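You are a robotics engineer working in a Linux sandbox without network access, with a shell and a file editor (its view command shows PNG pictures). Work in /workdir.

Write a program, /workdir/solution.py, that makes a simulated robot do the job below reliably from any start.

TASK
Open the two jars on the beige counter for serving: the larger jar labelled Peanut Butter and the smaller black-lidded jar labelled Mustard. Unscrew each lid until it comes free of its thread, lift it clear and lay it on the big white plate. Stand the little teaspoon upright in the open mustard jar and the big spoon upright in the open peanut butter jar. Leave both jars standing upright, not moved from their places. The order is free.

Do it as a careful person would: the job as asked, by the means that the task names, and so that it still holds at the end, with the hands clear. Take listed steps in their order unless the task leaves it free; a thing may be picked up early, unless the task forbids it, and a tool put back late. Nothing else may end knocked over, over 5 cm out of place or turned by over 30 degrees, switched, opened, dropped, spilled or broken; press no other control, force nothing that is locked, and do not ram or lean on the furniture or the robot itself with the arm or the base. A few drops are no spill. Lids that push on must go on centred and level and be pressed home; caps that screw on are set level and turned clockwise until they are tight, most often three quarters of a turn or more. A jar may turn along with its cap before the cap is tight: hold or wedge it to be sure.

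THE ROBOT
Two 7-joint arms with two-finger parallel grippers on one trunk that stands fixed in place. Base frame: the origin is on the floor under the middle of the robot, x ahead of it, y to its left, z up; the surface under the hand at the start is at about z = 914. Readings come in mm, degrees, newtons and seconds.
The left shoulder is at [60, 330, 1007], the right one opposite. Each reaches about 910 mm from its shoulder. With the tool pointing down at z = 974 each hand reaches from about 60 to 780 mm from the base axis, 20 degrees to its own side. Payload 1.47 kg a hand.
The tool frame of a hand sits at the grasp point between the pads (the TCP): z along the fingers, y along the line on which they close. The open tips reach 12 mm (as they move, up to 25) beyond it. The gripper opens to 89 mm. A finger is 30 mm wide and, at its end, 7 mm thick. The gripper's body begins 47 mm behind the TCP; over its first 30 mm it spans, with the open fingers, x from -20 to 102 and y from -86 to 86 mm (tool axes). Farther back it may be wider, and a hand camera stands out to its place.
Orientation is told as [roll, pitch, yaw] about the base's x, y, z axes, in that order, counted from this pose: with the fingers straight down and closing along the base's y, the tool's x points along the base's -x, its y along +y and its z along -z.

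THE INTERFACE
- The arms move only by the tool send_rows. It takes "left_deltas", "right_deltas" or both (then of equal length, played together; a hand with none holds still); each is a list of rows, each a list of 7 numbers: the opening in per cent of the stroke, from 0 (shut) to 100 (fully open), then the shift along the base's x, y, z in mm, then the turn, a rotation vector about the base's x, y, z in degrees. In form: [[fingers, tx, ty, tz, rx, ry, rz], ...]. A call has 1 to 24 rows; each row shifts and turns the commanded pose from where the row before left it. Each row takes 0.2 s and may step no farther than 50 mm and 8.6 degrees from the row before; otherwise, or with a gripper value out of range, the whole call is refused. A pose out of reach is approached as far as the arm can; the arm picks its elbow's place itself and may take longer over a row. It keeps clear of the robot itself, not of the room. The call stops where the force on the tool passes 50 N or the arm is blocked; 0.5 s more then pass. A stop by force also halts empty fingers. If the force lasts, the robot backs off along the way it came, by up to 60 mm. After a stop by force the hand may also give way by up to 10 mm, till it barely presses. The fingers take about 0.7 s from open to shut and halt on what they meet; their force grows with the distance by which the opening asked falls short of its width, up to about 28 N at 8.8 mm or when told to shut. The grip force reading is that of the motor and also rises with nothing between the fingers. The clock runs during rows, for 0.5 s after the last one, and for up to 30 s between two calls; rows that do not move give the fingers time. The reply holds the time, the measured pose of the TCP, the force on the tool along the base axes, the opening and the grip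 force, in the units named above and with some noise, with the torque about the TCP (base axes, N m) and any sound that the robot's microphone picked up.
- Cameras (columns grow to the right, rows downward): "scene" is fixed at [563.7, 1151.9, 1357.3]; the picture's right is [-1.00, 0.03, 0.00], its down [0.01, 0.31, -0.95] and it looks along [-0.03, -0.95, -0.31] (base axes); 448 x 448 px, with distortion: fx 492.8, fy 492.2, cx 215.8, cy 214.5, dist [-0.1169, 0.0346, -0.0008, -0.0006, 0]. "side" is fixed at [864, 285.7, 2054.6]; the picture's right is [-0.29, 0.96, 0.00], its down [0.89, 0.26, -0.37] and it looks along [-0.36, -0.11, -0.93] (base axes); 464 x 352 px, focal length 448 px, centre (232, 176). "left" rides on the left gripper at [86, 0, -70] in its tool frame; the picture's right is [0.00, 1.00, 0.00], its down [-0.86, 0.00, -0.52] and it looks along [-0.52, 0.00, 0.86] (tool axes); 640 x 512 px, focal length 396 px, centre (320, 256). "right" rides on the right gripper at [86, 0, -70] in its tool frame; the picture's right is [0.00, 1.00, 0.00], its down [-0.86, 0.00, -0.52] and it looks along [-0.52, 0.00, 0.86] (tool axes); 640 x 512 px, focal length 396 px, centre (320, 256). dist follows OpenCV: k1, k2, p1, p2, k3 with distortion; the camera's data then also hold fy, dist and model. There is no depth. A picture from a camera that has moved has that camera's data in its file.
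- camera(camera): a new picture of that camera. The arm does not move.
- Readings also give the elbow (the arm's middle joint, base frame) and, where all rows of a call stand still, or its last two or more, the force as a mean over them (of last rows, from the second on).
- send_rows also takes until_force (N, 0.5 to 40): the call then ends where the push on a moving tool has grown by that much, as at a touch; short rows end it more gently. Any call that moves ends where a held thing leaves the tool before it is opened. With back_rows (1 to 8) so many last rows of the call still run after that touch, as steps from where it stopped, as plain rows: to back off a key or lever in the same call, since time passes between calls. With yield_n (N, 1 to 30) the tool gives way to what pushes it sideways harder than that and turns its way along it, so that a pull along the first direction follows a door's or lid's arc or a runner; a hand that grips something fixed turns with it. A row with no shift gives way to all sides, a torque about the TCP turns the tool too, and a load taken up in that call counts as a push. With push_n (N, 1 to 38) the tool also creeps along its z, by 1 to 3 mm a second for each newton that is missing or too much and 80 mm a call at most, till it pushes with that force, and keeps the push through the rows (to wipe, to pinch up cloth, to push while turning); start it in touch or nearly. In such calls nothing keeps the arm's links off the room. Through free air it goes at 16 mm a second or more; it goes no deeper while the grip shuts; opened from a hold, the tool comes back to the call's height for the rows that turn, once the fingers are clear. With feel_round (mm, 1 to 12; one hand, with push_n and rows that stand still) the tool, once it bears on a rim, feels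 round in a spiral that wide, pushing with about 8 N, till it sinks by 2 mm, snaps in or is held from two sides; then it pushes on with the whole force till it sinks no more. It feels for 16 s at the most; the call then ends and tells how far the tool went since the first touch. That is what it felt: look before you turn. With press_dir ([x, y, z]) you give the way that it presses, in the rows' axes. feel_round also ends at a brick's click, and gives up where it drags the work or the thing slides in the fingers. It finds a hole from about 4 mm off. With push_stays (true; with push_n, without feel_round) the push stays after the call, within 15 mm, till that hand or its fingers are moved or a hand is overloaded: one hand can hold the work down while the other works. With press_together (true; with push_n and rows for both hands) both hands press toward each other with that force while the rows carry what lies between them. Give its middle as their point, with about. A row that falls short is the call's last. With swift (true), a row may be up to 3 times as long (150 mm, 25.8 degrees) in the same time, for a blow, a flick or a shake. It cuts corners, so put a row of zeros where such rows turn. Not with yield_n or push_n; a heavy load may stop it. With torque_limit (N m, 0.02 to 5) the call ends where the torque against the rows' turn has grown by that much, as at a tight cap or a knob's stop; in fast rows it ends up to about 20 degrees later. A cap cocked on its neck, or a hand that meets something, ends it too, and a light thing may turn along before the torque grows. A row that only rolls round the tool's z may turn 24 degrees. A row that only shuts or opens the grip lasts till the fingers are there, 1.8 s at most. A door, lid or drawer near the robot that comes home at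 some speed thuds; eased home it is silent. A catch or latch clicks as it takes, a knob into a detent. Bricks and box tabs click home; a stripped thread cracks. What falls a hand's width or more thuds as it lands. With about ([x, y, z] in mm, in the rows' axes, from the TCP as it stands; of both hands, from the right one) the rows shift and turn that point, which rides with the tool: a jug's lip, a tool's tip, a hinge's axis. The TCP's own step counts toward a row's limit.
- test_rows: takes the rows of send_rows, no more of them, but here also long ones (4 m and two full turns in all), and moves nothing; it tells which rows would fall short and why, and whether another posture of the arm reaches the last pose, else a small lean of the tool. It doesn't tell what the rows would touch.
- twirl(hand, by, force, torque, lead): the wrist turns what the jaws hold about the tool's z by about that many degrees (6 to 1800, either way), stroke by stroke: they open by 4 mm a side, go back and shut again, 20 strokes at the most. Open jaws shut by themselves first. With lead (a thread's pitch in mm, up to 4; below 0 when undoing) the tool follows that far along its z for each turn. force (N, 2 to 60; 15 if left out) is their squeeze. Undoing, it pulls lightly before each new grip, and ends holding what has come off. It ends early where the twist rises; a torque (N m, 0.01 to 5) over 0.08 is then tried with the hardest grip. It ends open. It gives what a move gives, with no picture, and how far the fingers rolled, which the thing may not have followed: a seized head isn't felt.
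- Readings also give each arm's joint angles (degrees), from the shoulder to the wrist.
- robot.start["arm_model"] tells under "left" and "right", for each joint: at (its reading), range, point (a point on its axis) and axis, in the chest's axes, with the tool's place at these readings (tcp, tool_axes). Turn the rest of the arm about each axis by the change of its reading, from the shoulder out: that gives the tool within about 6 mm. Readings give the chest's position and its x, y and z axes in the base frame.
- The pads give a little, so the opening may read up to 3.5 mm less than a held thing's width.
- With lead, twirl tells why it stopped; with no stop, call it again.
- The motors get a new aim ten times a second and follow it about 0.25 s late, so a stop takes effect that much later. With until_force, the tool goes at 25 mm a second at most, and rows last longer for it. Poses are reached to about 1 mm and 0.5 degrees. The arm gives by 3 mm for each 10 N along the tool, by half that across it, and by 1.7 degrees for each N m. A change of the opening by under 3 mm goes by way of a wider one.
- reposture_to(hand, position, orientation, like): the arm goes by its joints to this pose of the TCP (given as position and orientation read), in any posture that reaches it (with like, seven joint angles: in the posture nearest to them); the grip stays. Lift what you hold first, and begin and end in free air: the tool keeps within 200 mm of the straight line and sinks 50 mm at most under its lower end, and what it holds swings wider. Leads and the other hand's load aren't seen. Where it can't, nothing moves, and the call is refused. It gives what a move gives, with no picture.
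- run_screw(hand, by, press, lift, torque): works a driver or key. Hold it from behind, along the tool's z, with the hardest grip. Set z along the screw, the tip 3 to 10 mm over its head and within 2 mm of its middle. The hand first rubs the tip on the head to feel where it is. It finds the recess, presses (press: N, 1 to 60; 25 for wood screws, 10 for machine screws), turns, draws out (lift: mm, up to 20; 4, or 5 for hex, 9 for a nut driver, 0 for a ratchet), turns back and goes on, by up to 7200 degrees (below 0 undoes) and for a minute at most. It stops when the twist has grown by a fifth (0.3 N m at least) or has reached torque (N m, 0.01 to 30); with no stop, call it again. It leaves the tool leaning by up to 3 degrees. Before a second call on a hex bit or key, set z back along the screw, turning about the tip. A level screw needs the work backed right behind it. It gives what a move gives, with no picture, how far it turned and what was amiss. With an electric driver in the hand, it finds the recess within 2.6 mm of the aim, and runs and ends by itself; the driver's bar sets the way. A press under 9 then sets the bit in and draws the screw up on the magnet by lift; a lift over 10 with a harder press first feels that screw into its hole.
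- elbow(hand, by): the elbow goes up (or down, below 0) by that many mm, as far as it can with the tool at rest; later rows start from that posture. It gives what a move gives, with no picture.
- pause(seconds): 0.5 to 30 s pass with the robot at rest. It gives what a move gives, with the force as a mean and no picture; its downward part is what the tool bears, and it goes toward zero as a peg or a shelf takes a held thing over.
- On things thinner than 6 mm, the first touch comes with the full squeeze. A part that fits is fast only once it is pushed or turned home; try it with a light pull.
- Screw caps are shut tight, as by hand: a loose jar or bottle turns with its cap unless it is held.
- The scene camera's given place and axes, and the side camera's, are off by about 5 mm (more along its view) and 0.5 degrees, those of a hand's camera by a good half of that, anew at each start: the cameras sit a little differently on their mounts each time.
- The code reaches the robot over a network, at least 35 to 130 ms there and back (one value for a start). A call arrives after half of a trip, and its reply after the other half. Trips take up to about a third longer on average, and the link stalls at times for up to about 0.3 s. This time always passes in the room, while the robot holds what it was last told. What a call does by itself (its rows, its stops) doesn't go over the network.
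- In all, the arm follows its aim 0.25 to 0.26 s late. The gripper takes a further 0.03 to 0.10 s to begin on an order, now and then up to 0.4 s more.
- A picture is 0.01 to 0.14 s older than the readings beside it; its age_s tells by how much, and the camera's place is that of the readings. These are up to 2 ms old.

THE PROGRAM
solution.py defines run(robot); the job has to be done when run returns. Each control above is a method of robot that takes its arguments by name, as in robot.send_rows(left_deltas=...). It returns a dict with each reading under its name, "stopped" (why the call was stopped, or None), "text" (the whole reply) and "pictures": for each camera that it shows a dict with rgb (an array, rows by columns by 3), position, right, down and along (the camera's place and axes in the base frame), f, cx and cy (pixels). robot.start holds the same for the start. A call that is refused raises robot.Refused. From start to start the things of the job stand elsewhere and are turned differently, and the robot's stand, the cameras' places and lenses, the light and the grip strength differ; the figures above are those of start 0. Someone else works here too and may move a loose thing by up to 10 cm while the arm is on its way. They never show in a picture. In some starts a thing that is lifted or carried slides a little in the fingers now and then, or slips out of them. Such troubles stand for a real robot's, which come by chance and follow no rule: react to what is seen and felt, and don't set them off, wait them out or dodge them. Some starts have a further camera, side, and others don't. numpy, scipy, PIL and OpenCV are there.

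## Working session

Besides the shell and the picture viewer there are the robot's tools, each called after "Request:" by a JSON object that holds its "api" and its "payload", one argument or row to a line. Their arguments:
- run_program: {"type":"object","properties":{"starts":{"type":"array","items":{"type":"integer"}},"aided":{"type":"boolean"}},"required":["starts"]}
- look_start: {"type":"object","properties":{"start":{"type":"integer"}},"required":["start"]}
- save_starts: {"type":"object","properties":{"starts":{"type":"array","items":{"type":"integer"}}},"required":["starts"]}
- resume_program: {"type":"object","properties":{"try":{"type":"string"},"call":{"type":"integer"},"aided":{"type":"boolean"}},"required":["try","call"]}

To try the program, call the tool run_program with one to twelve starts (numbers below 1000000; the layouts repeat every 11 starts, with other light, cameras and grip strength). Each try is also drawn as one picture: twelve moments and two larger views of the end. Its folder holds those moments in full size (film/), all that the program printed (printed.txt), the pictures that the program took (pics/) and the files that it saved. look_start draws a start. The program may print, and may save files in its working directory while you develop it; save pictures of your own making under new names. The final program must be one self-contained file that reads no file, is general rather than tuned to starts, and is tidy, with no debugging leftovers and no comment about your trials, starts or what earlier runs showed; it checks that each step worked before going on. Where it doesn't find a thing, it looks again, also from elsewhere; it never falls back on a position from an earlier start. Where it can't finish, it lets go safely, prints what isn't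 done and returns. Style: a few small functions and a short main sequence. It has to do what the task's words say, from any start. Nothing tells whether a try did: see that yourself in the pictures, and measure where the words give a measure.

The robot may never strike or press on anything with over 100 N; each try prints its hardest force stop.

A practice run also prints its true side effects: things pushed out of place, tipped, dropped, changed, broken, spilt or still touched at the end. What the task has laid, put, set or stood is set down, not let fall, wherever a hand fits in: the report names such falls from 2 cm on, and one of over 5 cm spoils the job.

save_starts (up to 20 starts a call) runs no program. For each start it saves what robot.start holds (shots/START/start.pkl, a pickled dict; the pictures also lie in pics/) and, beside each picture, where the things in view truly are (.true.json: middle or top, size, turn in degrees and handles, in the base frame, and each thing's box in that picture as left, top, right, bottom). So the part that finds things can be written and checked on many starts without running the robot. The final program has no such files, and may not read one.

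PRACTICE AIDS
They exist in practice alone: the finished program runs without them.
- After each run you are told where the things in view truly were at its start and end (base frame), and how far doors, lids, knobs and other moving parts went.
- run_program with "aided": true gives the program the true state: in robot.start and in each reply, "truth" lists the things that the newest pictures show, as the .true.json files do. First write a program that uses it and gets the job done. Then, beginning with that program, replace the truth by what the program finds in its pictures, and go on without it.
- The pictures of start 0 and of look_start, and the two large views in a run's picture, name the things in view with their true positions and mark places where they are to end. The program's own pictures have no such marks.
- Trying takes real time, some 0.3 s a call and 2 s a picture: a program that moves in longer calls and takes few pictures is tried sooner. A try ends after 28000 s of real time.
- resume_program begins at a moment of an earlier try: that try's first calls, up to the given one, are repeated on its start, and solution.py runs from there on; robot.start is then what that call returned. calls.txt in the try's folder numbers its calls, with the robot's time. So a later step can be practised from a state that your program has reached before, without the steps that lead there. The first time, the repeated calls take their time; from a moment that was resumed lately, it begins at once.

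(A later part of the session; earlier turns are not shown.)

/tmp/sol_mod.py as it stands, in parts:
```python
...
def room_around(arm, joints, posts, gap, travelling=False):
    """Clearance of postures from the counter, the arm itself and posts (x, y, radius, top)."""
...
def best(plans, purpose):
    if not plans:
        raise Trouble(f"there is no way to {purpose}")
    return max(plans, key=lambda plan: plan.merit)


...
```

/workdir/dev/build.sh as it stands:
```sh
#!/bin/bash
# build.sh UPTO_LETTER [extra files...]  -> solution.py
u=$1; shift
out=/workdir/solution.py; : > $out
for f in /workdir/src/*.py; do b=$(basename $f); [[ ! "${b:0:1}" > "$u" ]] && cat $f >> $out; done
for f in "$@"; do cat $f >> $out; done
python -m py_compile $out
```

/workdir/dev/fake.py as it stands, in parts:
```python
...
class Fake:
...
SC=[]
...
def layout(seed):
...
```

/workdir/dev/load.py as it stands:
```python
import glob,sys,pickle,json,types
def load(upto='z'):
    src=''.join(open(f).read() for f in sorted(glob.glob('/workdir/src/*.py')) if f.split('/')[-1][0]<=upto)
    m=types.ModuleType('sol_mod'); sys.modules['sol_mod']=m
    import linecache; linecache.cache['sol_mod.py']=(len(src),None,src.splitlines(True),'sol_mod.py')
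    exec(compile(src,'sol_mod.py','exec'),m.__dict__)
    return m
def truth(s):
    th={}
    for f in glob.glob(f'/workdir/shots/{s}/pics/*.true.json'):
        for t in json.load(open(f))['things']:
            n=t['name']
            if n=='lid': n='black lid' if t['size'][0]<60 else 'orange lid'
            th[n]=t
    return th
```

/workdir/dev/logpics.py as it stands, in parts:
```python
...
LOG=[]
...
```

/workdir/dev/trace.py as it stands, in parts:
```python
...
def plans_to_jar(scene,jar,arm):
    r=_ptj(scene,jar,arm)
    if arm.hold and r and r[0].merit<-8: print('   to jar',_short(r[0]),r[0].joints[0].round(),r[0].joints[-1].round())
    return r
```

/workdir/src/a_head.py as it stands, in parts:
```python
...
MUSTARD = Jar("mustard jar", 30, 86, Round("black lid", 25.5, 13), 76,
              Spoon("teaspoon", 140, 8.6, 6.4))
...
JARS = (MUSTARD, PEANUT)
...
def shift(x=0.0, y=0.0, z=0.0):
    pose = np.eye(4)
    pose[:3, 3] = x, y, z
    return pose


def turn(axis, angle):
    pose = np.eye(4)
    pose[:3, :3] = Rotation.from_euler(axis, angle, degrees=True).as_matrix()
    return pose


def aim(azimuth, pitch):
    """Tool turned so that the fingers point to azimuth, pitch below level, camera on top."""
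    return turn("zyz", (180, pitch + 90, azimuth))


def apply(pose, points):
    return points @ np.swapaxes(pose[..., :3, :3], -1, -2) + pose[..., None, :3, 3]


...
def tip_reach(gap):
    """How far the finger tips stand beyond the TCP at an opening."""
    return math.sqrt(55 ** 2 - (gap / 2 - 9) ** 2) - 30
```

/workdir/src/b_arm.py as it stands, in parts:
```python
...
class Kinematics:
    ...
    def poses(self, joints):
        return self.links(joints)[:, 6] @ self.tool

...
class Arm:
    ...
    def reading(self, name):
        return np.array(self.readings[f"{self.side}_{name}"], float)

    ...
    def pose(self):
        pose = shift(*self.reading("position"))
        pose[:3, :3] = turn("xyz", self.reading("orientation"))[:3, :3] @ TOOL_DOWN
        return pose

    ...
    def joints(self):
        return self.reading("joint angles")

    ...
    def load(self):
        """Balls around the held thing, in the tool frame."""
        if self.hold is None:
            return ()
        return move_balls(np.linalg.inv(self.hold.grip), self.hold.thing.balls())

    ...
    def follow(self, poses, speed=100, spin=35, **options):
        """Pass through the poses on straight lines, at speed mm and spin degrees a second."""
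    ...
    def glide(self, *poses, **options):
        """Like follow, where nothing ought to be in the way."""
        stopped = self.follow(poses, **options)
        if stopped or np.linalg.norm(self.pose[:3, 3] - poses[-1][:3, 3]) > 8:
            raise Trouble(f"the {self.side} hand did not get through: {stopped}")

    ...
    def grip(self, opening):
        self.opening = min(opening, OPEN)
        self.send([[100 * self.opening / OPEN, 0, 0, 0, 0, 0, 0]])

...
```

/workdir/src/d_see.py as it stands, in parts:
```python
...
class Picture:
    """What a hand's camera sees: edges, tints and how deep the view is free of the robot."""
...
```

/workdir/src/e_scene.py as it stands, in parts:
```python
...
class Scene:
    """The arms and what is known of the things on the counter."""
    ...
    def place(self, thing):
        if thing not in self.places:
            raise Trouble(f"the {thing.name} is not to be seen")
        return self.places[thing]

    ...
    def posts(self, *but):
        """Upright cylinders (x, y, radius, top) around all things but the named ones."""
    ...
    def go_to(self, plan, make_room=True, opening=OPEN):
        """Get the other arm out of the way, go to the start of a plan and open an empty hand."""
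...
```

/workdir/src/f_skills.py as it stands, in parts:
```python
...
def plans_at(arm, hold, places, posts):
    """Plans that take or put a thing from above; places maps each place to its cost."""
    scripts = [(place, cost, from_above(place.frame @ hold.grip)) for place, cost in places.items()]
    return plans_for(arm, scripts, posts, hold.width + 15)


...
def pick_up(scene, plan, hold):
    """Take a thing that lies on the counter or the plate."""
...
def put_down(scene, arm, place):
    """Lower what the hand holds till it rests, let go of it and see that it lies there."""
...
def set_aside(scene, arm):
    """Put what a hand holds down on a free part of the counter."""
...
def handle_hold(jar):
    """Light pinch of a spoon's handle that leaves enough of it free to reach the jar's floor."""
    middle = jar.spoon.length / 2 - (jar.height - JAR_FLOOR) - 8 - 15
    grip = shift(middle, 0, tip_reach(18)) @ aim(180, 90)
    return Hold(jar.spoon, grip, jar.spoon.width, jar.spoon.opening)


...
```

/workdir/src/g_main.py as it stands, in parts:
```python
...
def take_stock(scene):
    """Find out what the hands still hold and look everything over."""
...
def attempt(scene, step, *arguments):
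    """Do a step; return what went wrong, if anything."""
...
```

Request:
{"api": "resume_program", "payload": {
  "try": "047_start208",
  "call": 354,
  "aided": true
}}

```text
start 208: the program ran to its end; ended at 734 s after 3 calls; force stops 0; side effects: none; picture: runs/048_start208/film.png
truly, at the start (base frame, mm): peanut butter jar middle [486.0, 204.0, 969.0], turned -17.0 degrees; dinner plate middle [807.0, -20.0, 926.0], turned -90.0 degrees; mustard jar middle [367.0, -151.0, 957.0], turned -129.0 degrees; teaspoon middle [732.0, -381.0, 921.0], turned 168.0 degrees; spoon middle [640.0, 327.0, 923.0], turned 54.0 degrees; lid middle [367.0, -151.0, 997.0], turned -129.0 degrees; lid middle [486.0, 204.0, 1017.0], turned -17.0 degrees
truly, at the end (base frame, mm): peanut butter jar middle [485.0, 204.0, 969.0], turned -17.0 degrees; dinner plate middle [807.0, -20.0, 926.0], turned -90.0 degrees; mustard jar middle [379.0, -142.0, 957.0], turned -108.0 degrees; teaspoon middle [770.0, -388.0, 921.0], turned 173.0 degrees; spoon middle [640.0, 327.0, 923.0], turned 54.0 degrees; lid middle [785.0, -47.0, 930.0], turned -137.0 degrees
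truly, parts that move: utensil drawer slides from 0 (shut) to 380 (open) mm: 0 at the start, 0 to 0 on the way, 0 at the end; towel drawer slides from 0 (shut) to 380 (open) mm: 0 at the start, 0 to 0 on the way, 0 at the end; cutlery drawer slides from 0 (shut) to 380 (open) mm: 0 at the start, 0 to 0 on the way, 0 at the end
left [[0.91, -0.01, 0.41, 326.7], [-0.14, -0.95, 0.29, 516.0], [0.38, -0.32, -0.87, 1397.9], [0.0, 0.0, 0.0, 1.0]] [-32.8 -25.1  -1.   75.2  -0.9 100.  -39. ] 88.8 0.0
right [[0.42, -0.86, 0.27, 415.2], [-0.73, -0.5, -0.47, -214.1], [0.54, 0.0, -0.84, 1100.2], [0.0, 0.0, 0.0, 1.0]] [ 40.6 -21.   -1.8 120.9 -33.1  86.6 102.8] 6.7 0.1
right {'name': 'mustard jar', 'centre': [379.0, -142.0, 957.0], 'size': [60.0, 60.0, 86.0], 'yaw': -108.0, 'tilt': 0, 'foot_top_z': [914.0, 1000.0]} [[-145.4   -5.1   76.5]]
right {'name': 'teaspoon', 'centre': [770.0, -388.0, 921.0], 'size': [140.0, 29.0, 14.0], 'yaw': 173.0, 'tilt': 18, 'foot_top_z': [910.0, 933.0], 'handles': [[789.0, -390.0, 921.0]]} [[ 178.7 -219.7  328.7]]
right {'name': 'spoon', 'centre': [640.0, 327.0, 923.0], 'size': [189.0, 39.0, 18.0], 'yaw': 54.0, 'tilt': 0, 'foot_top_z': [914.0, 932.0], 'handles': [[625.0, 306.0, 922.0]]} [[-394.  -466.4  -44.6]]
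left {'name': 'mustard jar', 'centre': [379.0, -142.0, 957.0], 'size': [60.0, 60.0, 86.0], 'yaw': -108.0, 'tilt': 0, 'foot_top_z': [914.0, 1000.0]} [[-145.4   -5.1   76.5]]
left {'name': 'teaspoon', 'centre': [770.0, -388.0, 921.0], 'size': [140.0, 29.0, 14.0], 'yaw': 173.0, 'tilt': 18, 'foot_top_z': [910.0, 933.0], 'handles': [[789.0, -390.0, 921.0]]} [[ 178.7 -219.7  328.7]]
left {'name': 'spoon', 'centre': [640.0, 327.0, 923.0], 'size': [189.0, 39.0, 18.0], 'yaw': 54.0, 'tilt': 0, 'foot_top_z': [914.0, 932.0], 'handles': [[625.0, 306.0, 922.0]]} [[-394.  -466.4  -44.6]]
scene {'name': 'mustard jar', 'centre': [379.0, -142.0, 957.0], 'size': [60.0, 60.0, 86.0], 'yaw': -108.0, 'tilt': 0, 'foot_top_z': [914.0, 1000.0]} [[-145.4   -5.1   76.5]]
scene {'name': 'teaspoon', 'centre': [770.0, -388.0, 921.0], 'size': [140.0, 29.0, 14.0], 'yaw': 173.0, 'tilt': 18, 'foot_top_z': [910.0, 933.0], 'handles': [[789.0, -390.0, 921.0]]} [[ 178.7 -219.7  328.7]]
scene {'name': 'spoon', 'centre': [640.0, 327.0, 923.0], 'size': [189.0, 39.0, 18.0], 'yaw': 54.0, 'tilt': 0, 'foot_top_z': [914.0, 932.0], 'handles': [[625.0, 306.0, 922.0]]} [[-394.  -466.4  -44.6]]
```

```bash
cd /workdir; python - <<'E'
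import glob,cv2,json,numpy as np
ims=[]
for d in sorted(glob.glob('runs/047_*')):
    for f in sorted(glob.glob(d+'/pics/*.png')):
        j=json.load(open(f[:-4]+'.json'))
        if not f.split('/')[-1].startswith('000') and j['position'][2]<1200 and -0.66<j['along'][2]<-0.6:
            im=cv2.imread(f)[60:512,200:440].copy(); cv2.putText(im,d[-3:]+' '+f.split('/')[-1][:-4],(4,18),0,.6,(0,0,255),2); ims.append(im)
while len(ims)%8: ims.append(ims[0]*0)
cv2.imwrite('/tmp/m1.png',np.vstack([np.hstack(ims[i:i+8]) for i in range(0,len(ims),8)]))
import pickle,sys
sys.path.insert(0,'dev')
n=0; ims=[]
for f in sorted(glob.glob('runs/*/log.pkl')):
    try: L=pickle.load(open(f,'rb'))
    except Exception as e: continue
    if not isinstance(L,dict): continue
    k=[p for p in L['log'] if p.get('holds',{}).get(p.get('side')) and 'spoon' in p['holds'][p['side']][0]]
    if k: print(f,len(k),[p['by'][0] for p in k][:4]); ims+=[cv2.resize(cv2.imdecode(p['png'],1),None,fx=.5,fy=.5) for p in k[:3]]
ims=ims[-18:]
while len(ims)%6: ims.append(ims[0]*0)
if ims: cv2.imwrite('/tmp/m2.png',np.vstack([np.hstack(ims[i:i+6]) for i in range(0,len(ims),6)]))
E
```

```text
(no output)
```

View /tmp/m1.png

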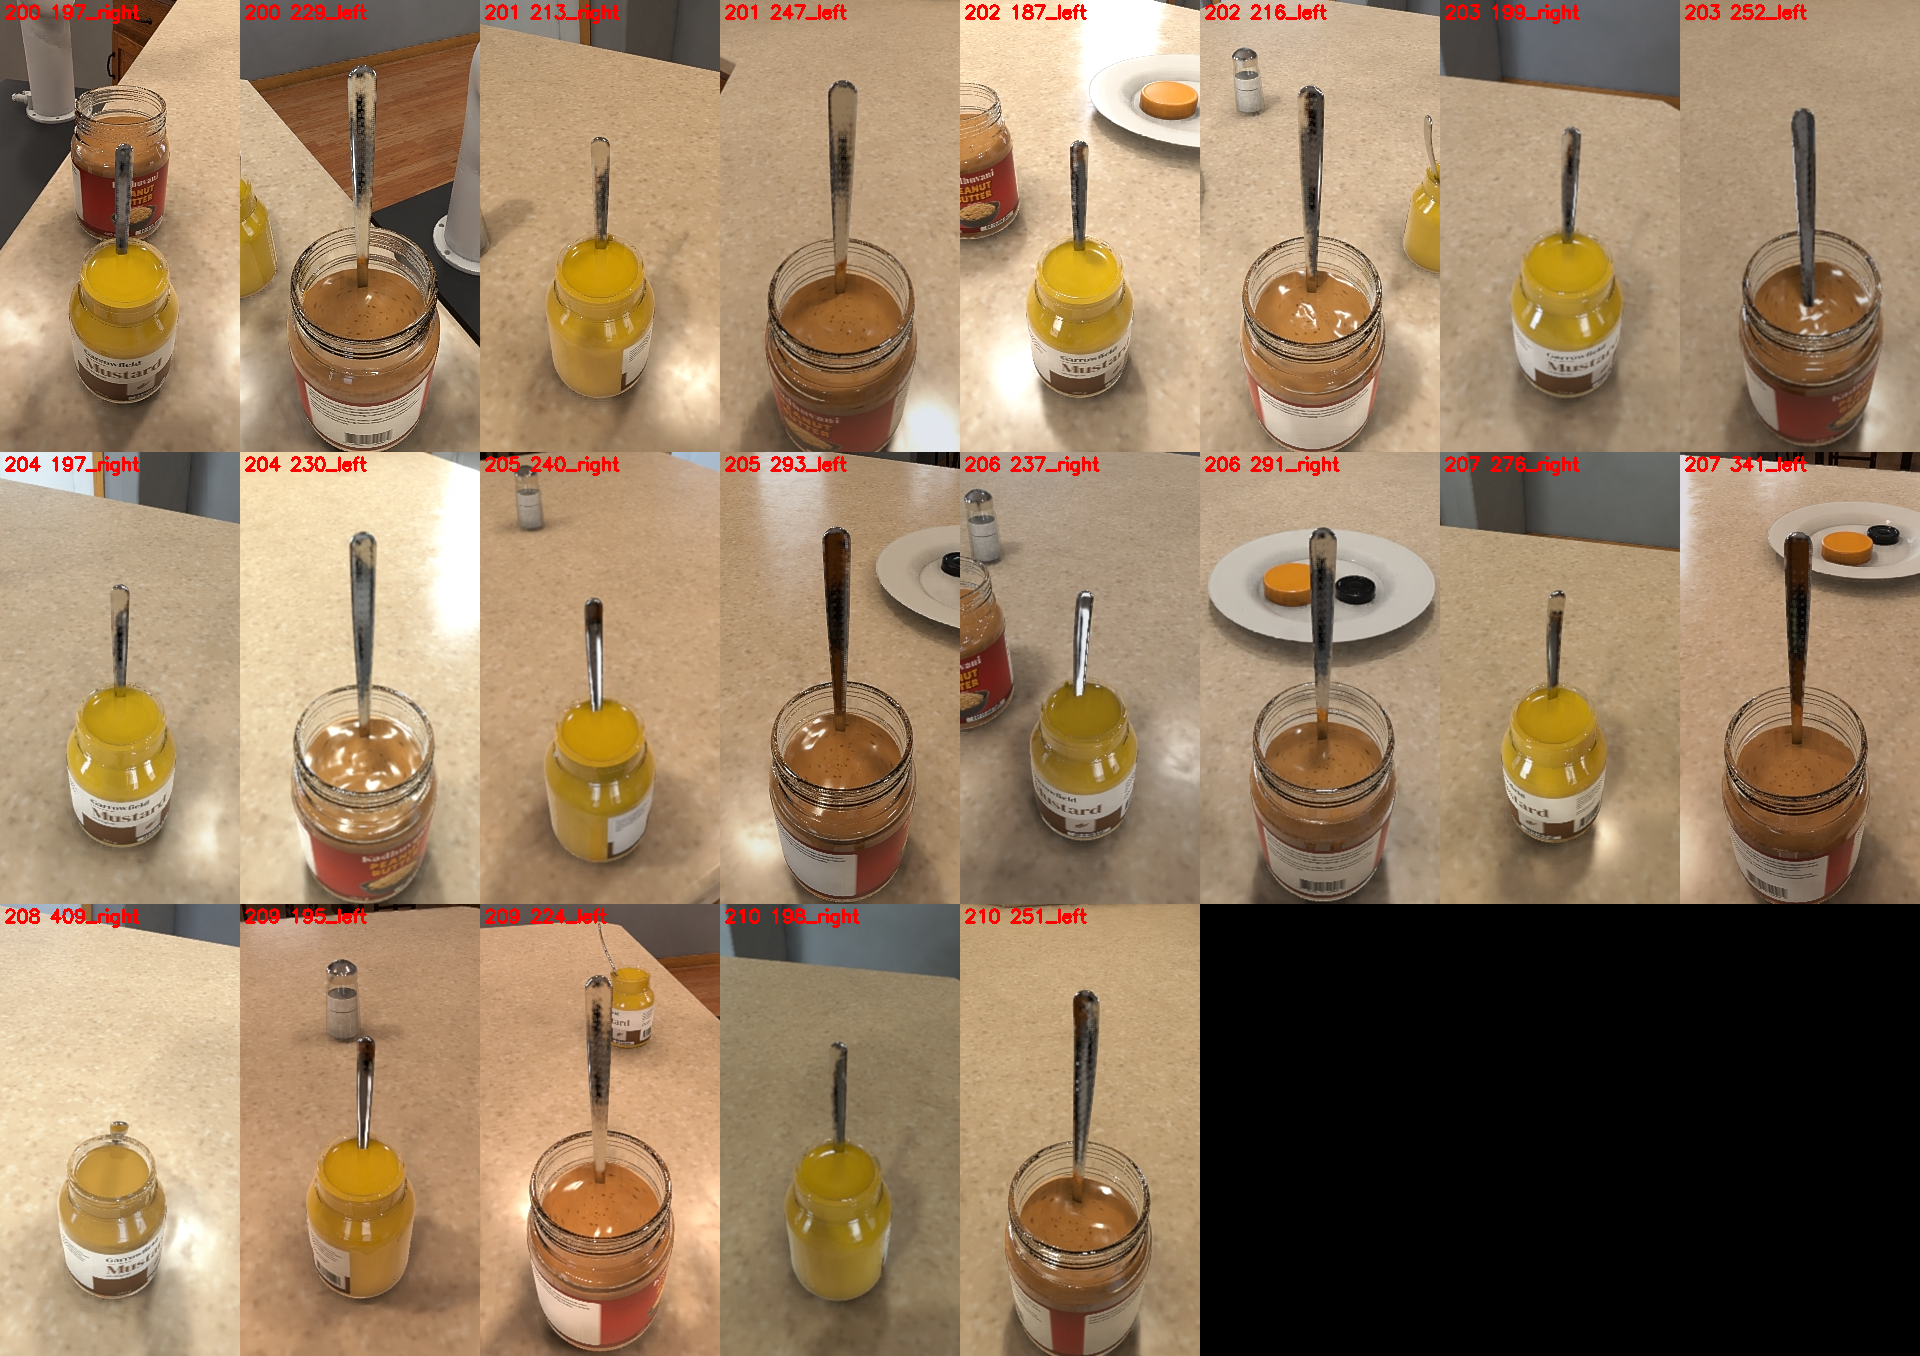

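View /tmp/m2.png

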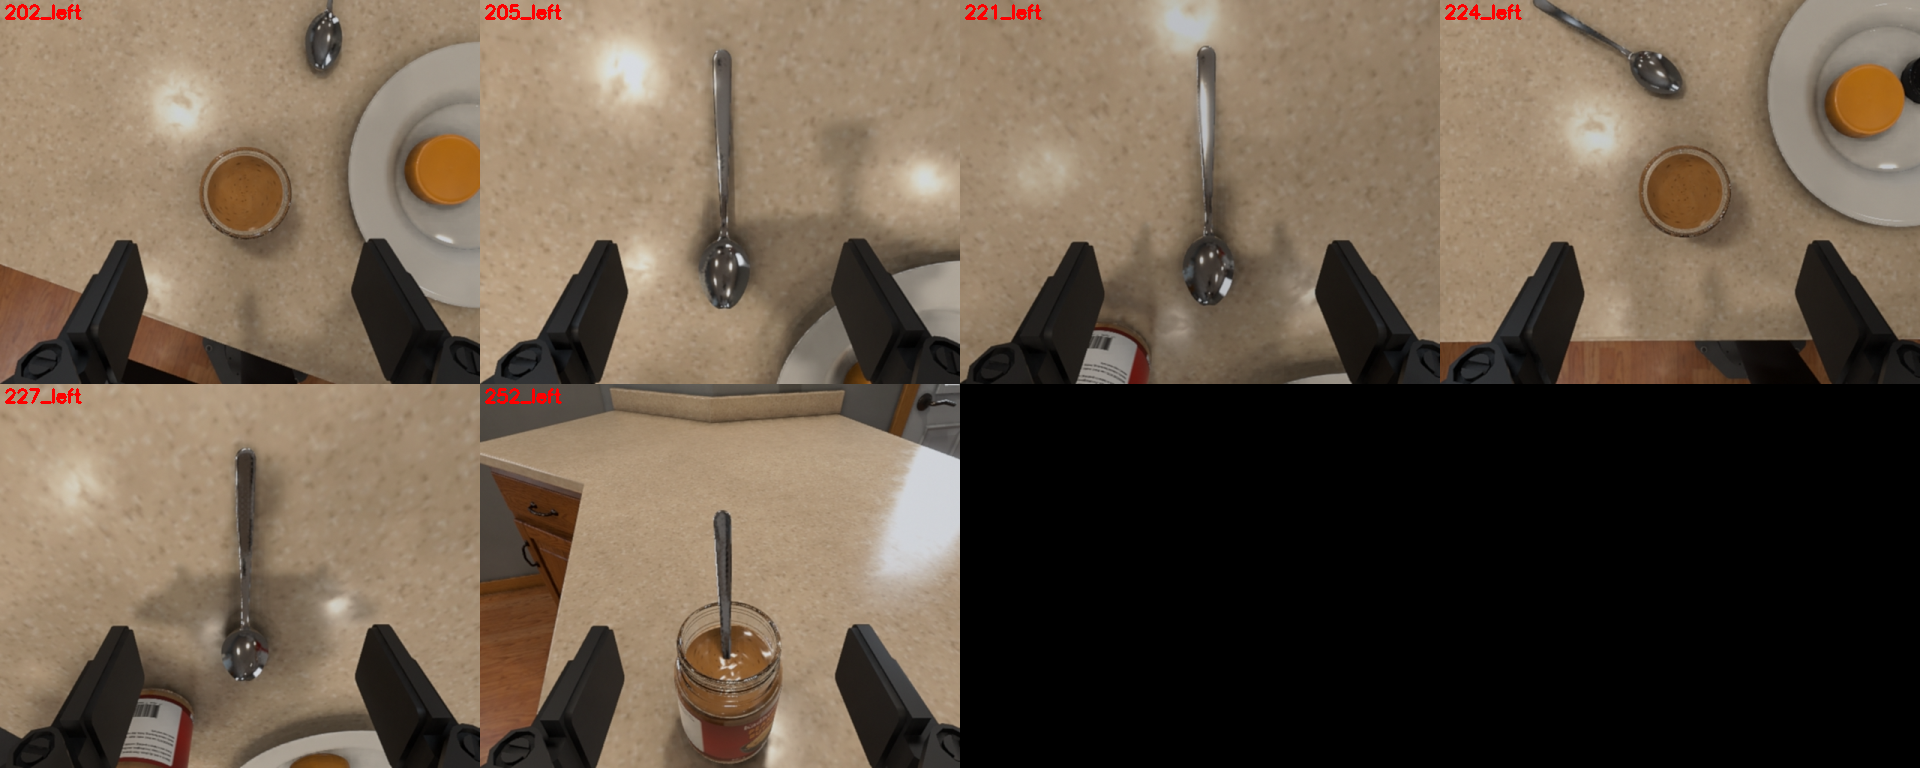

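```bash
cd /workdir; cat > dev/e10.py <<'E'


# ---- practice only: pictures of a held spoon, straight and tilted in the fingers
def in_hand(arm, tag):
    Picture(arm); LOG[-1]['tag'] = tag
    for t in LOG[-1]['truth']:
        if t['name'] == ('teaspoon' if arm.hold.thing == MUSTARD.spoon else 'spoon'):
            c, h = apply(np.linalg.inv(arm.pose), np.array([t['centre'], t['handles'][0]]))
            print('   HELD', len(LOG) - 1, tag, t['name'], 'centre', c.round(1), 'droop %.0f' % math.degrees(math.atan2(c[2] - h[2], h[0] - c[0])), 'gap', arm.gap, arm.reading('finger_force'))
def trial(scene, jar, pitch):
    base = handle_hold(jar); grip = aim(180, pitch) @ shift(z=-tip_reach(18))
    corners = np.array([(x, y, tip_reach(18)) for x in (-15, 15) for y in (-10, 10)])
    hold = base._replace(grip=shift(base.grip[0, 3], 0, -apply(grip, corners)[:, 2].min()) @ grip)
    here = scene.place(jar.spoon)
    plan = best([p for arm in scene.arms for p in plans_at(arm, hold, {here: 0}, scene.posts(jar.spoon))], 'take')
    pick_up(scene, plan, hold); arm = plan.arm; up = arm.commanded
    in_hand(arm, f'above {pitch}')
    mid = shift(*apply(up @ np.linalg.inv(hold.grip), np.zeros((1, 3)))[0]) @ turn('z', here.heading)
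    for tilt in (33, 62):
        if arm.follow([shift(z=30) @ mid @ turn('y', tilt) @ np.linalg.inv(mid) @ up]): break
        in_hand(arm, f'tilt {tilt} {pitch}')
    arm.glide(up)
    put_down(scene, arm, here)
def run(robot):
    scene = Scene(robot); take_stock(scene)
    for jar in JARS:
        for pitch in (90, 102):
            if attempt(scene, trial, jar, pitch): take_stock(scene)
E
dev/build.sh g dev/logpics.py dev/trace.py dev/e10.py; export OMP_NUM_THREADS=1 OPENBLAS_NUM_THREADS=1
cat > /tmp/t.py <<'E'
import sys; sys.path.insert(0,'/workdir/dev'); sys.argv=['x']
import fake, numpy as np, warnings
warnings.simplefilter('ignore')
S=fake.S
exec(open('/workdir/dev/e10.py').read(),S.__dict__)
S.in_hand=lambda arm,tag: print(tag,arm.pose[:3,3].round(),arm.joints.round(),S.room_around(arm,arm.joints[None],fake.SC[-1].posts(),18))
for seed in (0,1,2,4,6,9,10):
    print('seed',seed); S.RNG=np.random.default_rng(0); st,P=fake.layout(seed); r=fake.Fake(st,P); S.run(r); print(r.worst,r.lim)
E
python /tmp/t.py | grep -v "^\[" | cut -c1-120
```

```text
seed 0
above 90 [ 454.  -59. 1029.] [  25.   16.   24.   88.   -7.   77. -110.] [48.59004233]
tilt 33 90 [ 472.  -52. 1074.] [  18.   40.   26.   48.   13.  110. -115.] [51.00092449]
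tilt 62 90 [ 472.  -34. 1057.] [  13.   68.   54.   21.   11.  129. -100.] [51.00132442]
above 102 [ 449.  -60. 1032.] [  35.   11.   16.   95.  -15.   72. -104.] [47.74574952]
tilt 33 102 [ 470.  -53. 1079.] [  25.   30.   16.   59.   11.  102. -118.] [51.00071555]
tilt 62 102 [ 468.  -32. 1063.] [  11.   49.   35.   44.   18.  117. -112.] [51.00107501]
above 90 [ 616.  449. 1029.] [  -5.   18.   -9.   83.    3.   78. -127.] [51.000449]
tilt 33 90 [ 594.  470. 1060.] [ -27.   66.    7.    0.   24.  135. -120.] [51.00130223]
tilt 62 90 [ 573.  463. 1037.] [ -41.   65.   42.   25.   14.  132. -109.] [51.00128773]
above 102 [ 613.  444. 1032.] [ -31.   13.   26.   93.  -17.   70. -113.] [51.00032328]
tilt 33 102 [ 622.  464. 1079.] [ -30.   45.   27.   36.   -1.  114. -122.] [51.00100634]
tilt 62 102 [ 582.  466. 1041.] [ -34.   64.   38.   16.    6.  133. -113.] [51.00127967]
92.26351325514491 3.2484184550469024
seed 1
above 90 [ 541. -300. 1029.] [ 24.   1. -21. 106.   0.  73. 137.] [50.99995285]
tilt 33 90 [ 554. -286. 1074.] [ 26.  32. -19.  59. -11. 117. 138.] [50.99752917]
tilt 62 90 [ 529. -277. 1048.] [ 23.  74. -43.   0. -12. 154. 112.] [20.62455091]
Trouble: the right hand did not get through: None
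Trouble: the teaspoon is not to be seen
Trouble: there is no way to take
Trouble: there is no way to take
99 0.0
seed 2
above 90 [ 665. -490. 1029.] [-20.  33.   8.  62.  -4.  86.  -4.] [51.19790384]
tilt 33 90 [ 646. -487. 1074.] [-25.   2.   9. 110.   6.  35. -11.] [51.19986523]
tilt 62 90 [ 624. -484. 1077.] [  -3.   -3.   -5.  121.  108.   -1. -108.] [51.20023116]
Trouble: there is no way to take
above 90 [ 544.  162. 1029.] [  3.   7.  17.  99.  -2.  75. -55.] [51.19889672]
tilt 33 90 [ 540.  180. 1074.] [ -6.  -6.  10. 113.  36.  66. -85.] [51.20091208]
tilt 62 90 [ 535.  201. 1076.] [  -9.   -6.    1.  123.   67.   73. -112.] [51.20099616]
above 102 [ 546.  156. 1032.] [ 15.  14.  10.  89. -12.  86. -49.] [51.19783919]
tilt 33 102 [ 540.  177. 1079.] [  4.  -3.   5. 106.  21.  70. -73.] [51.20046577]
tilt 62 102 [ 535.  201. 1082.] [   0.   -8.   -4.  119.   53.   69. -101.] [51.20123857]
99 40.5
seed 4
above 90 [ 539. -104. 1029.] [  31.   42.   24.   50.  -16.   91. -119.] [50.79618991]
tilt 33 90 [ 493.  -68. 1033.] [  26.   53.   29.   30.   -2.  116. -119.] [50.79538956]
tilt 62 90 [ 460.  -35. 1007.] [  26.   72.   40.    5.    4.  137. -109.] [50.79452042]
Trouble: the left hand did not get through: None
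Trouble: the teaspoon is not to be seen
above 90 [ 521.  490. 1029.] [-15.   2.  -5. 105.   0.  74.  71.] [50.79982351]
tilt 33 90 [ 521.  471. 1074.] [ -7.  -3.   5. 109. -34.  76.  97.] [50.80034718]
tilt 62 90 [ 521.  450. 1076.] [ -1.   1.  13. 114. -60.  88. 118.] [50.79987384]
above 102 [ 521.  496. 1032.] [-11.   6. -14.  99.  12.  81.  62.] [50.79938156]
tilt 33 102 [ 521.  474. 1079.] [ -1.  -3.  -6. 105. -22.  76.  87.] [50.80029868]
tilt 62 102 [ 521.  450. 1082.] [  5.  -2.   3. 111. -50.  83. 110.] [50.80016752]
83.71139532361772 0.0
seed 6
above 90 [ 700. -340. 1029.] [  2.  37.  -6.  55.   4.  88. 101.] [50.8027619]
tilt 33 90 [ 672. -323. 1052.] [ 14.  65. -22.   5. -11. 121. 100.] [50.80414589]
tilt 62 90 [ 663. -315. 1044.] [ 32.  64. -45.  30. -16. 113.  97.] [50.80408419]
Trouble: the right hand did not get through: None
Trouble: the teaspoon is not to be seen
above 90 [ 522.  322. 1029.] [ 40.  -4. -38. 110.  -3.  73. 165.] [50.80036205]
tilt 33 90 [ 540.  316. 1074.] [ 25.  39. -38.  51.   9. 127. 153.] [50.79681653]
tilt 62 90 [ 501.  321. 1045.] [ 13.  66. -32.  13.  -0. 159. 142.] [49.15255888]
above 102 [ 517.  323. 1032.] [ -7. -13.   6. 123.   6.  59. 158.] [50.80113258]
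tilt 33 102 [ 538.  317. 1079.] [ -3.  20.  10.  71.  -8. 109. 168.] [50.79828228]
tilt 62 102 [ 517.  303. 1062.] [  8.  49.   1.  33. -12. 145. 164.] [50.79615886]
Trouble: the left hand did not get through: None
99 0.0
seed 9
above 90 [ 651. -436. 1029.] [ -5.  26.  -7.  72.   3.  82. 152.] [51.09978954]
tilt 33 90 [ 600. -422. 1032.] [ -4.  62. -11.   9.  -3. 134. 150.] [51.0995745]
tilt 62 90 [ 544. -410. 1009.] [  5.  55. -19.  34.  -6. 136. 145.] [32.54215203]
Trouble: the right hand did not get through: None
Trouble: the teaspoon is not to be seen
above 90 [ 544.  319. 1029.] [ 16.   1. -14. 106.   0.  73.  52.] [51.10009816]
tilt 33 90 [ 532.  304. 1074.] [ 20. -13.  -4. 121. -35.  63.  81.] [51.09878451]
tilt 62 90 [ 518.  287. 1076.] [ 20. -15.   9. 132. -66.  68. 110.] [51.09860057]
above 102 [ 547.  323. 1032.] [-1.  8. -3. 95.  9. 85. 46.] [51.10077976]
tilt 33 102 [ 534.  306. 1079.] [  6. -10.   5. 113. -19.  67.  68.] [51.0990831]
tilt 62 102 [ 518.  288. 1082.] [  6. -17.  17. 128. -50.  62.  96.] [51.09842474]
99 0.0
seed 10
Trouble: there is no way to take
Trouble: there is no way to take
above 90 [ 620.  299. 1029.] [ -30.   21.   41.   86.  -14.   79. -114.] [50.99877762]
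tilt 33 90 [ 623.  312. 1069.] [ -20.   54.   40.   28.   -2.  122. -115.] [50.99719945]
tilt 62 90 [ 583.  312. 1042.] [ -17.   74.   53.    3.    4.  141. -103.] [50.99666198]
Trouble: the left hand did not get through: None
Trouble: the big spoon is not to be seen
93.11263551783055 0.0
```

```bash
cd /workdir; python - <<'E'
p='dev/e10.py'; s=open(p).read()
a=s.index("    mid = shift("); b=s.index("def run(robot)")
s=s[:a]+'''    scene.places.pop(jar.lid, None)
    way = best(plans_to_jar(scene, jar, arm), 'reach'); scene.go_to(way); poses = [shift(z=25) @ p for p in way.poses[:4]]
    arm.glide(poses[0]); in_hand(arm, f'stage0 {pitch}')
    arm.glide(*poses[1:]); in_hand(arm, f'stage3 {pitch}')
    arm.glide(*poses[2::-1])
    set_aside(scene, arm)
'''+s[b:]
s=s.replace("    plan = best([p for arm in scene.arms for p in plans_at(arm, hold, {here: 0}, scene.posts(jar.spoon))], 'take')","    scene.places.pop(jar.lid, None)\n    plan = best([p for arm in scene.arms if plans_to_jar(scene, jar, arm) for p in plans_at(arm, hold, {here: 0}, scene.posts(jar.spoon))], 'take')")
open(p,'w').write(s)
E
export OMP_NUM_THREADS=1 OPENBLAS_NUM_THREADS=1; sed -i 's/(0,1,2,4,6,9,10)/(0,2,4,6,9)/' /tmp/t.py; python /tmp/t.py | grep -v "^\[" | cut -c1-120 | grep -v "^stage\|^above"; dev/build.sh g dev/logpics.py dev/trace.py dev/e10.py
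```

```text
seed 0
   to jar <left [345, 1.0] merit -9.6> [ 44.  16.  14.  86. -30.  57.  54.] [  57.   -4.   23.  134. -100.   65.  131.]
   to jar <left [345, 1.0] merit -8.0> [ 43.  16.  16.  86. -31.  57.  54.] [  55.   -4.   24.  134. -100.   65.  131.]
   to jar <right [330, 1] merit -31.6> [ 82.  42. -22.  63. -75.  92. 102.] [ 84.  46. -17.  65. -67.  94. 110.]
92.26351325514491 24.008626927323633
seed 2
   to jar <right [105, 1.0] merit -10.1> [  -9.  -25.    4.  123.   33.   94. -112.] [ -23.   17.  -16.  107.   50.  128
   to jar <right [105, 1.0] merit -9.4> [  -3.  -25.   -0.  124.   31.   93. -110.] [ -18.   18.  -22.  106.   50.  129.
   to jar <left [240, 0.0] merit -18.5> [ 55.  36.  22.  51.  -6.  90. -48.] [  11.   12.   17.  113.   80.   85. -124.]
   to jar <left [240, 0.0] merit -18.5> [ 67.  35.   0.  51.   7.  90. -53.] [  34.   11.   -8.  113.   83.   89. -124.]
99 27.156931322505443
seed 4
Trouble: there is no way to take
83.71139532361772 31.5
seed 6
99 11.91127562615938
seed 9
99 19.641904723411557
```

Request:
{"api": "run_program", "payload": {
  "starts": [207,204,202],
  "aided": true
}}

```text
start 207: the program ran to its end; ended at 293 s after 157 calls; force stops 0; side effects: none; picture: runs/049_start207/film.png
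truly, at the start (base frame, mm): peanut butter jar middle [377.0, 4.0, 969.0], turned 139.0 degrees; dinner plate middle [822.0, 30.0, 926.0], turned -90.0 degrees; mustard jar middle [585.0, -318.0, 957.0], turned 150.0 degrees; teaspoon middle [685.0, -426.0, 921.0], turned 16.0 degrees; spoon middle [522.0, 292.0, 923.0], turned -129.0 degrees; lid middle [377.0, 4.0, 1017.0], turned 139.0 degrees
truly, at the end (base frame, mm): peanut butter jar middle [375.0, 2.0, 969.0], turned 138.0 degrees; dinner plate middle [822.0, 30.0, 926.0], turned -90.0 degrees; mustard jar middle [585.0, -318.0, 957.0], turned 150.0 degrees; teaspoon middle [661.0, -422.0, 921.0], turned 25.0 degrees; spoon middle [586.0, -10.0, 923.0], turned -112.0 degrees; lid middle [375.0, 2.0, 1017.0], turned 138.0 degrees; lid middle [585.0, -318.0, 997.0], turned 150.0 degrees; salt shaker middle [882.0, -250.0, 958.0], turned -90.0 degrees
   REFUSED right
   survey 6 musta:1 black:1 teasp:0 big s:1 peanu:1 plate:1 orang:1 shake:0
[68] pick_up <right [685.0, -426.0, 0.0, 17.0] merit -2.0> hold teaspoon ->  cpu 0.5 
   HELD 7 above 90 teaspoon centre [-11.9   2.  107.8] droop 0 gap 5.4 0.1
Trouble: the right arm was stopped: stopped (right hand): the held thing left the tool; the commanded pose is now the measured one
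   survey 14 musta:1 black:1 teasp:1 big s:1 peanu:1 plate:1 orang:1 shake:1
   STOP right stopped in row 1 (right hand): the held thing left the tool; the commanded pose is now the measured one [ 628.7 -441.3  946.7]
[138] pick_up  <right [664.0, -429.0, 0.0, 15.0] merit -1.8> hold teaspoon !! Trouble('the right hand has no proper hold of the teaspoon')
Trouble: the right hand has no proper hold of the teaspoon
   survey 21 musta:2 black:2 teasp:1 big s:1 peanu:1 plate:2 orang:1 shake:1
[195] pick_up <left [523.0, 293.0, 0.0, 231.0] merit -1.0> hold big spoon ->  cpu 0.5 
   HELD 22 above 90 spoon centre [-30.   -0.3 105.7] droop -0 gap 0.1 22.8
Trouble: the left arm was stopped: stopped (left hand): the held thing left the tool; the commanded pose is now the measured one
   survey 29 musta:2 black:2 teasp:1 big s:1 peanu:1 plate:2 orang:1 shake:1
[266] pick_up <left [524.0, 297.0, 0.0, 231.0] merit -1.1> hold big spoon ->  cpu 0.5 
   HELD 30 above 102 spoon centre [-35.8   0.5  27.2] droop 12 gap 10.7 28.1
   HELD 31 stage0 102 spoon centre [-36.5   0.2  24.4] droop 9 gap 10.7 28.3
   HELD 32 stage3 102 spoon centre [-35.7   4.4  10.7] droop -8 gap 2.6 25.0
[292] put_down left [570.0, 0.0, 0.0, 225.0] ->  cpu 0.4 z 1031.8 gap 89.1
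[292] set_aside left ->  cpu 2.1 z 1031.8 gap 89.1

start 204: the program ran to its end; ended at 238 s after 150 calls; force stops 0; side effects: none; picture: runs/049_start204/film.png
truly, at the start (base frame, mm): peanut butter jar middle [511.0, 193.0, 969.0], turned -5.0 degrees; dinner plate middle [728.0, 90.0, 926.0], turned 173.0 degrees; mustard jar middle [452.0, -124.0, 957.0], turned -133.0 degrees; teaspoon middle [708.0, -306.0, 921.0], turned 76.0 degrees; spoon middle [555.0, 311.0, 923.0], turned -18.0 degrees; lid middle [452.0, -124.0, 997.0], turned -133.0 degrees; lid middle [511.0, 193.0, 1017.0], turned -5.0 degrees
truly, at the end (base frame, mm): peanut butter jar middle [511.0, 193.0, 969.0], turned -5.0 degrees; dinner plate middle [728.0, 90.0, 926.0], turned 173.0 degrees; mustard jar middle [452.0, -124.0, 957.0], turned -133.0 degrees; teaspoon middle [570.0, -62.0, 921.0], turned 90.0 degrees; spoon middle [452.0, 1.0, 923.0], turned -135.0 degrees; lid middle [452.0, -124.0, 997.0], turned -133.0 degrees; lid middle [511.0, 193.0, 1017.0], turned -5.0 degrees; salt shaker middle [835.0, -150.0, 958.0], turned -90.0 degrees
   REFUSED left
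   REFUSED right
   survey 6 shake:1 teasp:1 orang:1 peanu:1 big s:1 plate:1 musta:1 black:1
[71] pick_up <right [708.0, -307.0, 0.0, 76.0] merit -1.5> hold teaspoon ->  cpu 0.5 
   HELD 7 above 90 teaspoon centre [-33.2   0.3  18. ] droop -3 gap 8.6 7.5
   HELD 8 stage0 90 teaspoon centre [-32.9  -0.3  18.6] droop -1 gap 8.6 7.2
   HELD 9 stage3 90 teaspoon centre [-33.1   0.   17.9] droop -0 gap 8.6 7.5
[95] put_down right [570.0, -60.0, 0.0, 90.0] ->  cpu 0.4 z 1028.5 gap 88.9
[95] set_aside right ->  cpu 1.7 z 1028.5 gap 88.9
[111] pick_up <right [570.0, -61.0, 0.0, 90.0] merit -0.7> hold teaspoon ->  cpu 0.5 
   HELD 12 above 102 teaspoon centre [-33.2   0.3  28.6] droop 12 gap 8.6 7.1
   HELD 13 stage0 102 teaspoon centre [-32.3  -0.   28.8] droop 10 gap 8.6 7.0
   HELD 14 stage3 102 teaspoon centre [-32.9   0.4  28.4] droop 11 gap 8.6 7.3
[136] put_down right [570.0, -60.0, 0.0, 90.0] ->  cpu 0.4 z 1031.7 gap 88.7
[136] set_aside right ->  cpu 1.5 z 1031.7 gap 88.7
[154] pick_up <left [555.0, 310.0, 0.0, 342.0] merit -4.3> hold big spoon ->  cpu 0.4 
   HELD 17 above 90 spoon centre [-32.7   0.1  16.6] droop 0 gap 10.8 27.9
   HELD 18 stage0 90 spoon centre [-33.1  -0.3  16.3] droop 0 gap 10.8 28.2
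   HELD 19 stage3 90 spoon centre [-33.1  -0.1  14.3] droop -3 gap 10.8 27.5
[186] put_down left [450.0, 0.0, 0.0, 225.0] ->  cpu 0.3 z 1029.2 gap 88.4
[186] set_aside left ->  cpu 1.3 z 1029.2 gap 88.4
   near 21 big spoon err [ -2.1  -2.5   0.  359.6] was off 2
[210] pick_up <right [450.0, -1.0, 0.0, 225.0] merit -1.4> hold big spoon ->  cpu 0.7 
   HELD 22 above 102 spoon centre [-33.    0.4  26.4] droop 12 gap 10.9 28.0
   to jar <right [345, 1] merit -31.7> [ 66.  32.   7.  75. -94.  89. 107.] [ 68.  35.  11.  80. -88.  91. 115.]
   HELD 23 stage0 102 spoon centre [-32.7   0.4  25.9] droop 11 gap 10.9 27.6
   HELD 24 stage3 102 spoon centre [-32.6   0.4  25.9] droop 11 gap 10.9 27.7
   near 25 big spoon err [ -1.6  -2.5   0.  359.6] was off 2
[238] put_down right [450.0, 0.0, 0.0, 225.0] ->  cpu 0.4 z 1031.6 gap 89.0
[238] set_aside right ->  cpu 1.5 z 1031.6 gap 89.0

start 202: the program ran to its end; ended at 227 s after 130 calls; force stops 0; side effects: none; picture: runs/049_start202/film.png
truly, at the start (base frame, mm): peanut butter jar middle [564.0, 266.0, 969.0], turned -27.0 degrees; dinner plate middle [879.0, 240.0, 926.0], turned 161.0 degrees; mustard jar middle [533.0, 101.0, 957.0], turned -16.0 degrees; teaspoon middle [573.0, -97.0, 921.0], turned 12.0 degrees; spoon middle [521.0, 456.0, 923.0], turned -90.0 degrees; lid middle [564.0, 266.0, 1017.0], turned -27.0 degrees; lid middle [533.0, 101.0, 997.0], turned -16.0 degrees
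truly, at the end (base frame, mm): peanut butter jar middle [564.0, 266.0, 969.0], turned -27.0 degrees; dinner plate middle [879.0, 240.0, 926.0], turned 161.0 degrees; mustard jar middle [533.0, 101.0, 957.0], turned -16.0 degrees; teaspoon middle [571.0, 0.0, 921.0], turned 180.0 degrees; spoon middle [512.0, -118.0, 923.0], turned -135.0 degrees; lid middle [533.0, 101.0, 997.0], turned -16.0 degrees; salt shaker middle [850.0, -35.0, 958.0], turned -90.0 degrees; utensil drawer middle [586.0, 112.0, 751.0], slid to 0.0 (shut 0.0, open 380.0); lid middle [564.0, 266.0, 1017.0], turned -27.0 degrees; towel drawer middle [586.0, -393.0, 751.0], slid to 0.0 (shut 0.0, open 380.0)
truly, parts that move: utensil drawer slides from 0 (shut) to 380 (open) mm: 0 at the start, 0 to 0 on the way, 0 at the end; towel drawer slides from 0 (shut) to 380 (open) mm: 0 at the start, 0 to 0 on the way, 0 at the end; cutlery drawer slides from 0 (shut) to 380 (open) mm: 0 at the start, 0 to 0 on the way, 0 at the end
   survey 6 plate:1 teasp:2 big s:1 orang:1 peanu:1 shake:3 black:1 musta:1
[73] pick_up <left [574.0, -99.0, 0.0, 12.0] merit -2.2> hold teaspoon ->  cpu 0.7 
   HELD 7 above 90 teaspoon centre [-33.6   0.5  18.2] droop 0 gap 8.9 18.2
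   HELD 8 stage0 90 teaspoon centre [-33.8   0.3  18.4] droop 2 gap 8.9 18.2
   HELD 9 stage3 90 teaspoon centre [-34.1   0.1  18.5] droop -2 gap 8.9 17.9
[100] put_down left [570.0, 0.0, 0.0, 180.0] ->  cpu 0.4 z 1029.0 gap 88.9
[100] set_aside left ->  cpu 1.0 z 1029.0 gap 88.9
Trouble: there is no way to take
   survey 17 plate:1 teasp:1 big s:1 orang:1 peanu:1 shake:1 black:2 musta:2
[161] pick_up <left [521.0, 457.0, 0.0, 270.0] merit -1.2> hold big spoon ->  cpu 0.4 
   HELD 18 above 90 spoon centre [-33.5   0.9  15.8] droop -2 gap 11.1 27.5
   HELD 19 stage0 90 spoon centre [-33.7  -0.1  16.7] droop 0 gap 11.1 27.8
   HELD 20 stage3 90 spoon centre [-32.7   0.   13.5] droop -5 gap 11.1 27.7
[188] put_down left [510.0, -120.0, 0.0, 225.0] ->  cpu 0.4 z 1027.4 gap 88.2
[188] set_aside left ->  cpu 1.3 z 1027.4 gap 88.2
[202] pick_up <left [509.0, -119.0, 0.0, 225.0] merit -1.1> hold big spoon ->  cpu 0.6 
   HELD 23 above 102 spoon centre [-33.1   0.7  26.7] droop 12 gap 11.1 27.7
   HELD 24 stage0 102 spoon centre [-33.3   0.5  23.5] droop 7 gap 11.1 27.5
   HELD 25 stage3 102 spoon centre [-33.1   0.5  14.7] droop -3 gap 11.1 27.9
[227] put_down left [510.0, -120.0, 0.0, 225.0] ->  cpu 0.4 z 1032.1 gap 88.4
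[227] set_aside left ->  cpu 1.2 z 1032.1 gap 88.4
```

```bash
cd /workdir; python - <<'E'
import glob,cv2,pickle,numpy as np
ims=[]
for f in sorted(glob.glob('runs/049*/log.pkl')):
    for i,p in enumerate(pickle.load(open(f,'rb'))['log']):
        if 'tag' in p:
            im=cv2.imdecode(p['png'],1)[100:512,200:440].copy(); cv2.putText(im,f[-11:-8]+f' {i} '+p['tag'],(4,18),0,.6,(0,0,255),2); ims.append(im)
while len(ims)%8: ims.append(ims[0]*0)
cv2.imwrite('/tmp/m1.png',np.vstack([np.hstack(ims[i:i+8]) for i in range(0,len(ims),8)]))
E
```

```text
(no output)
```

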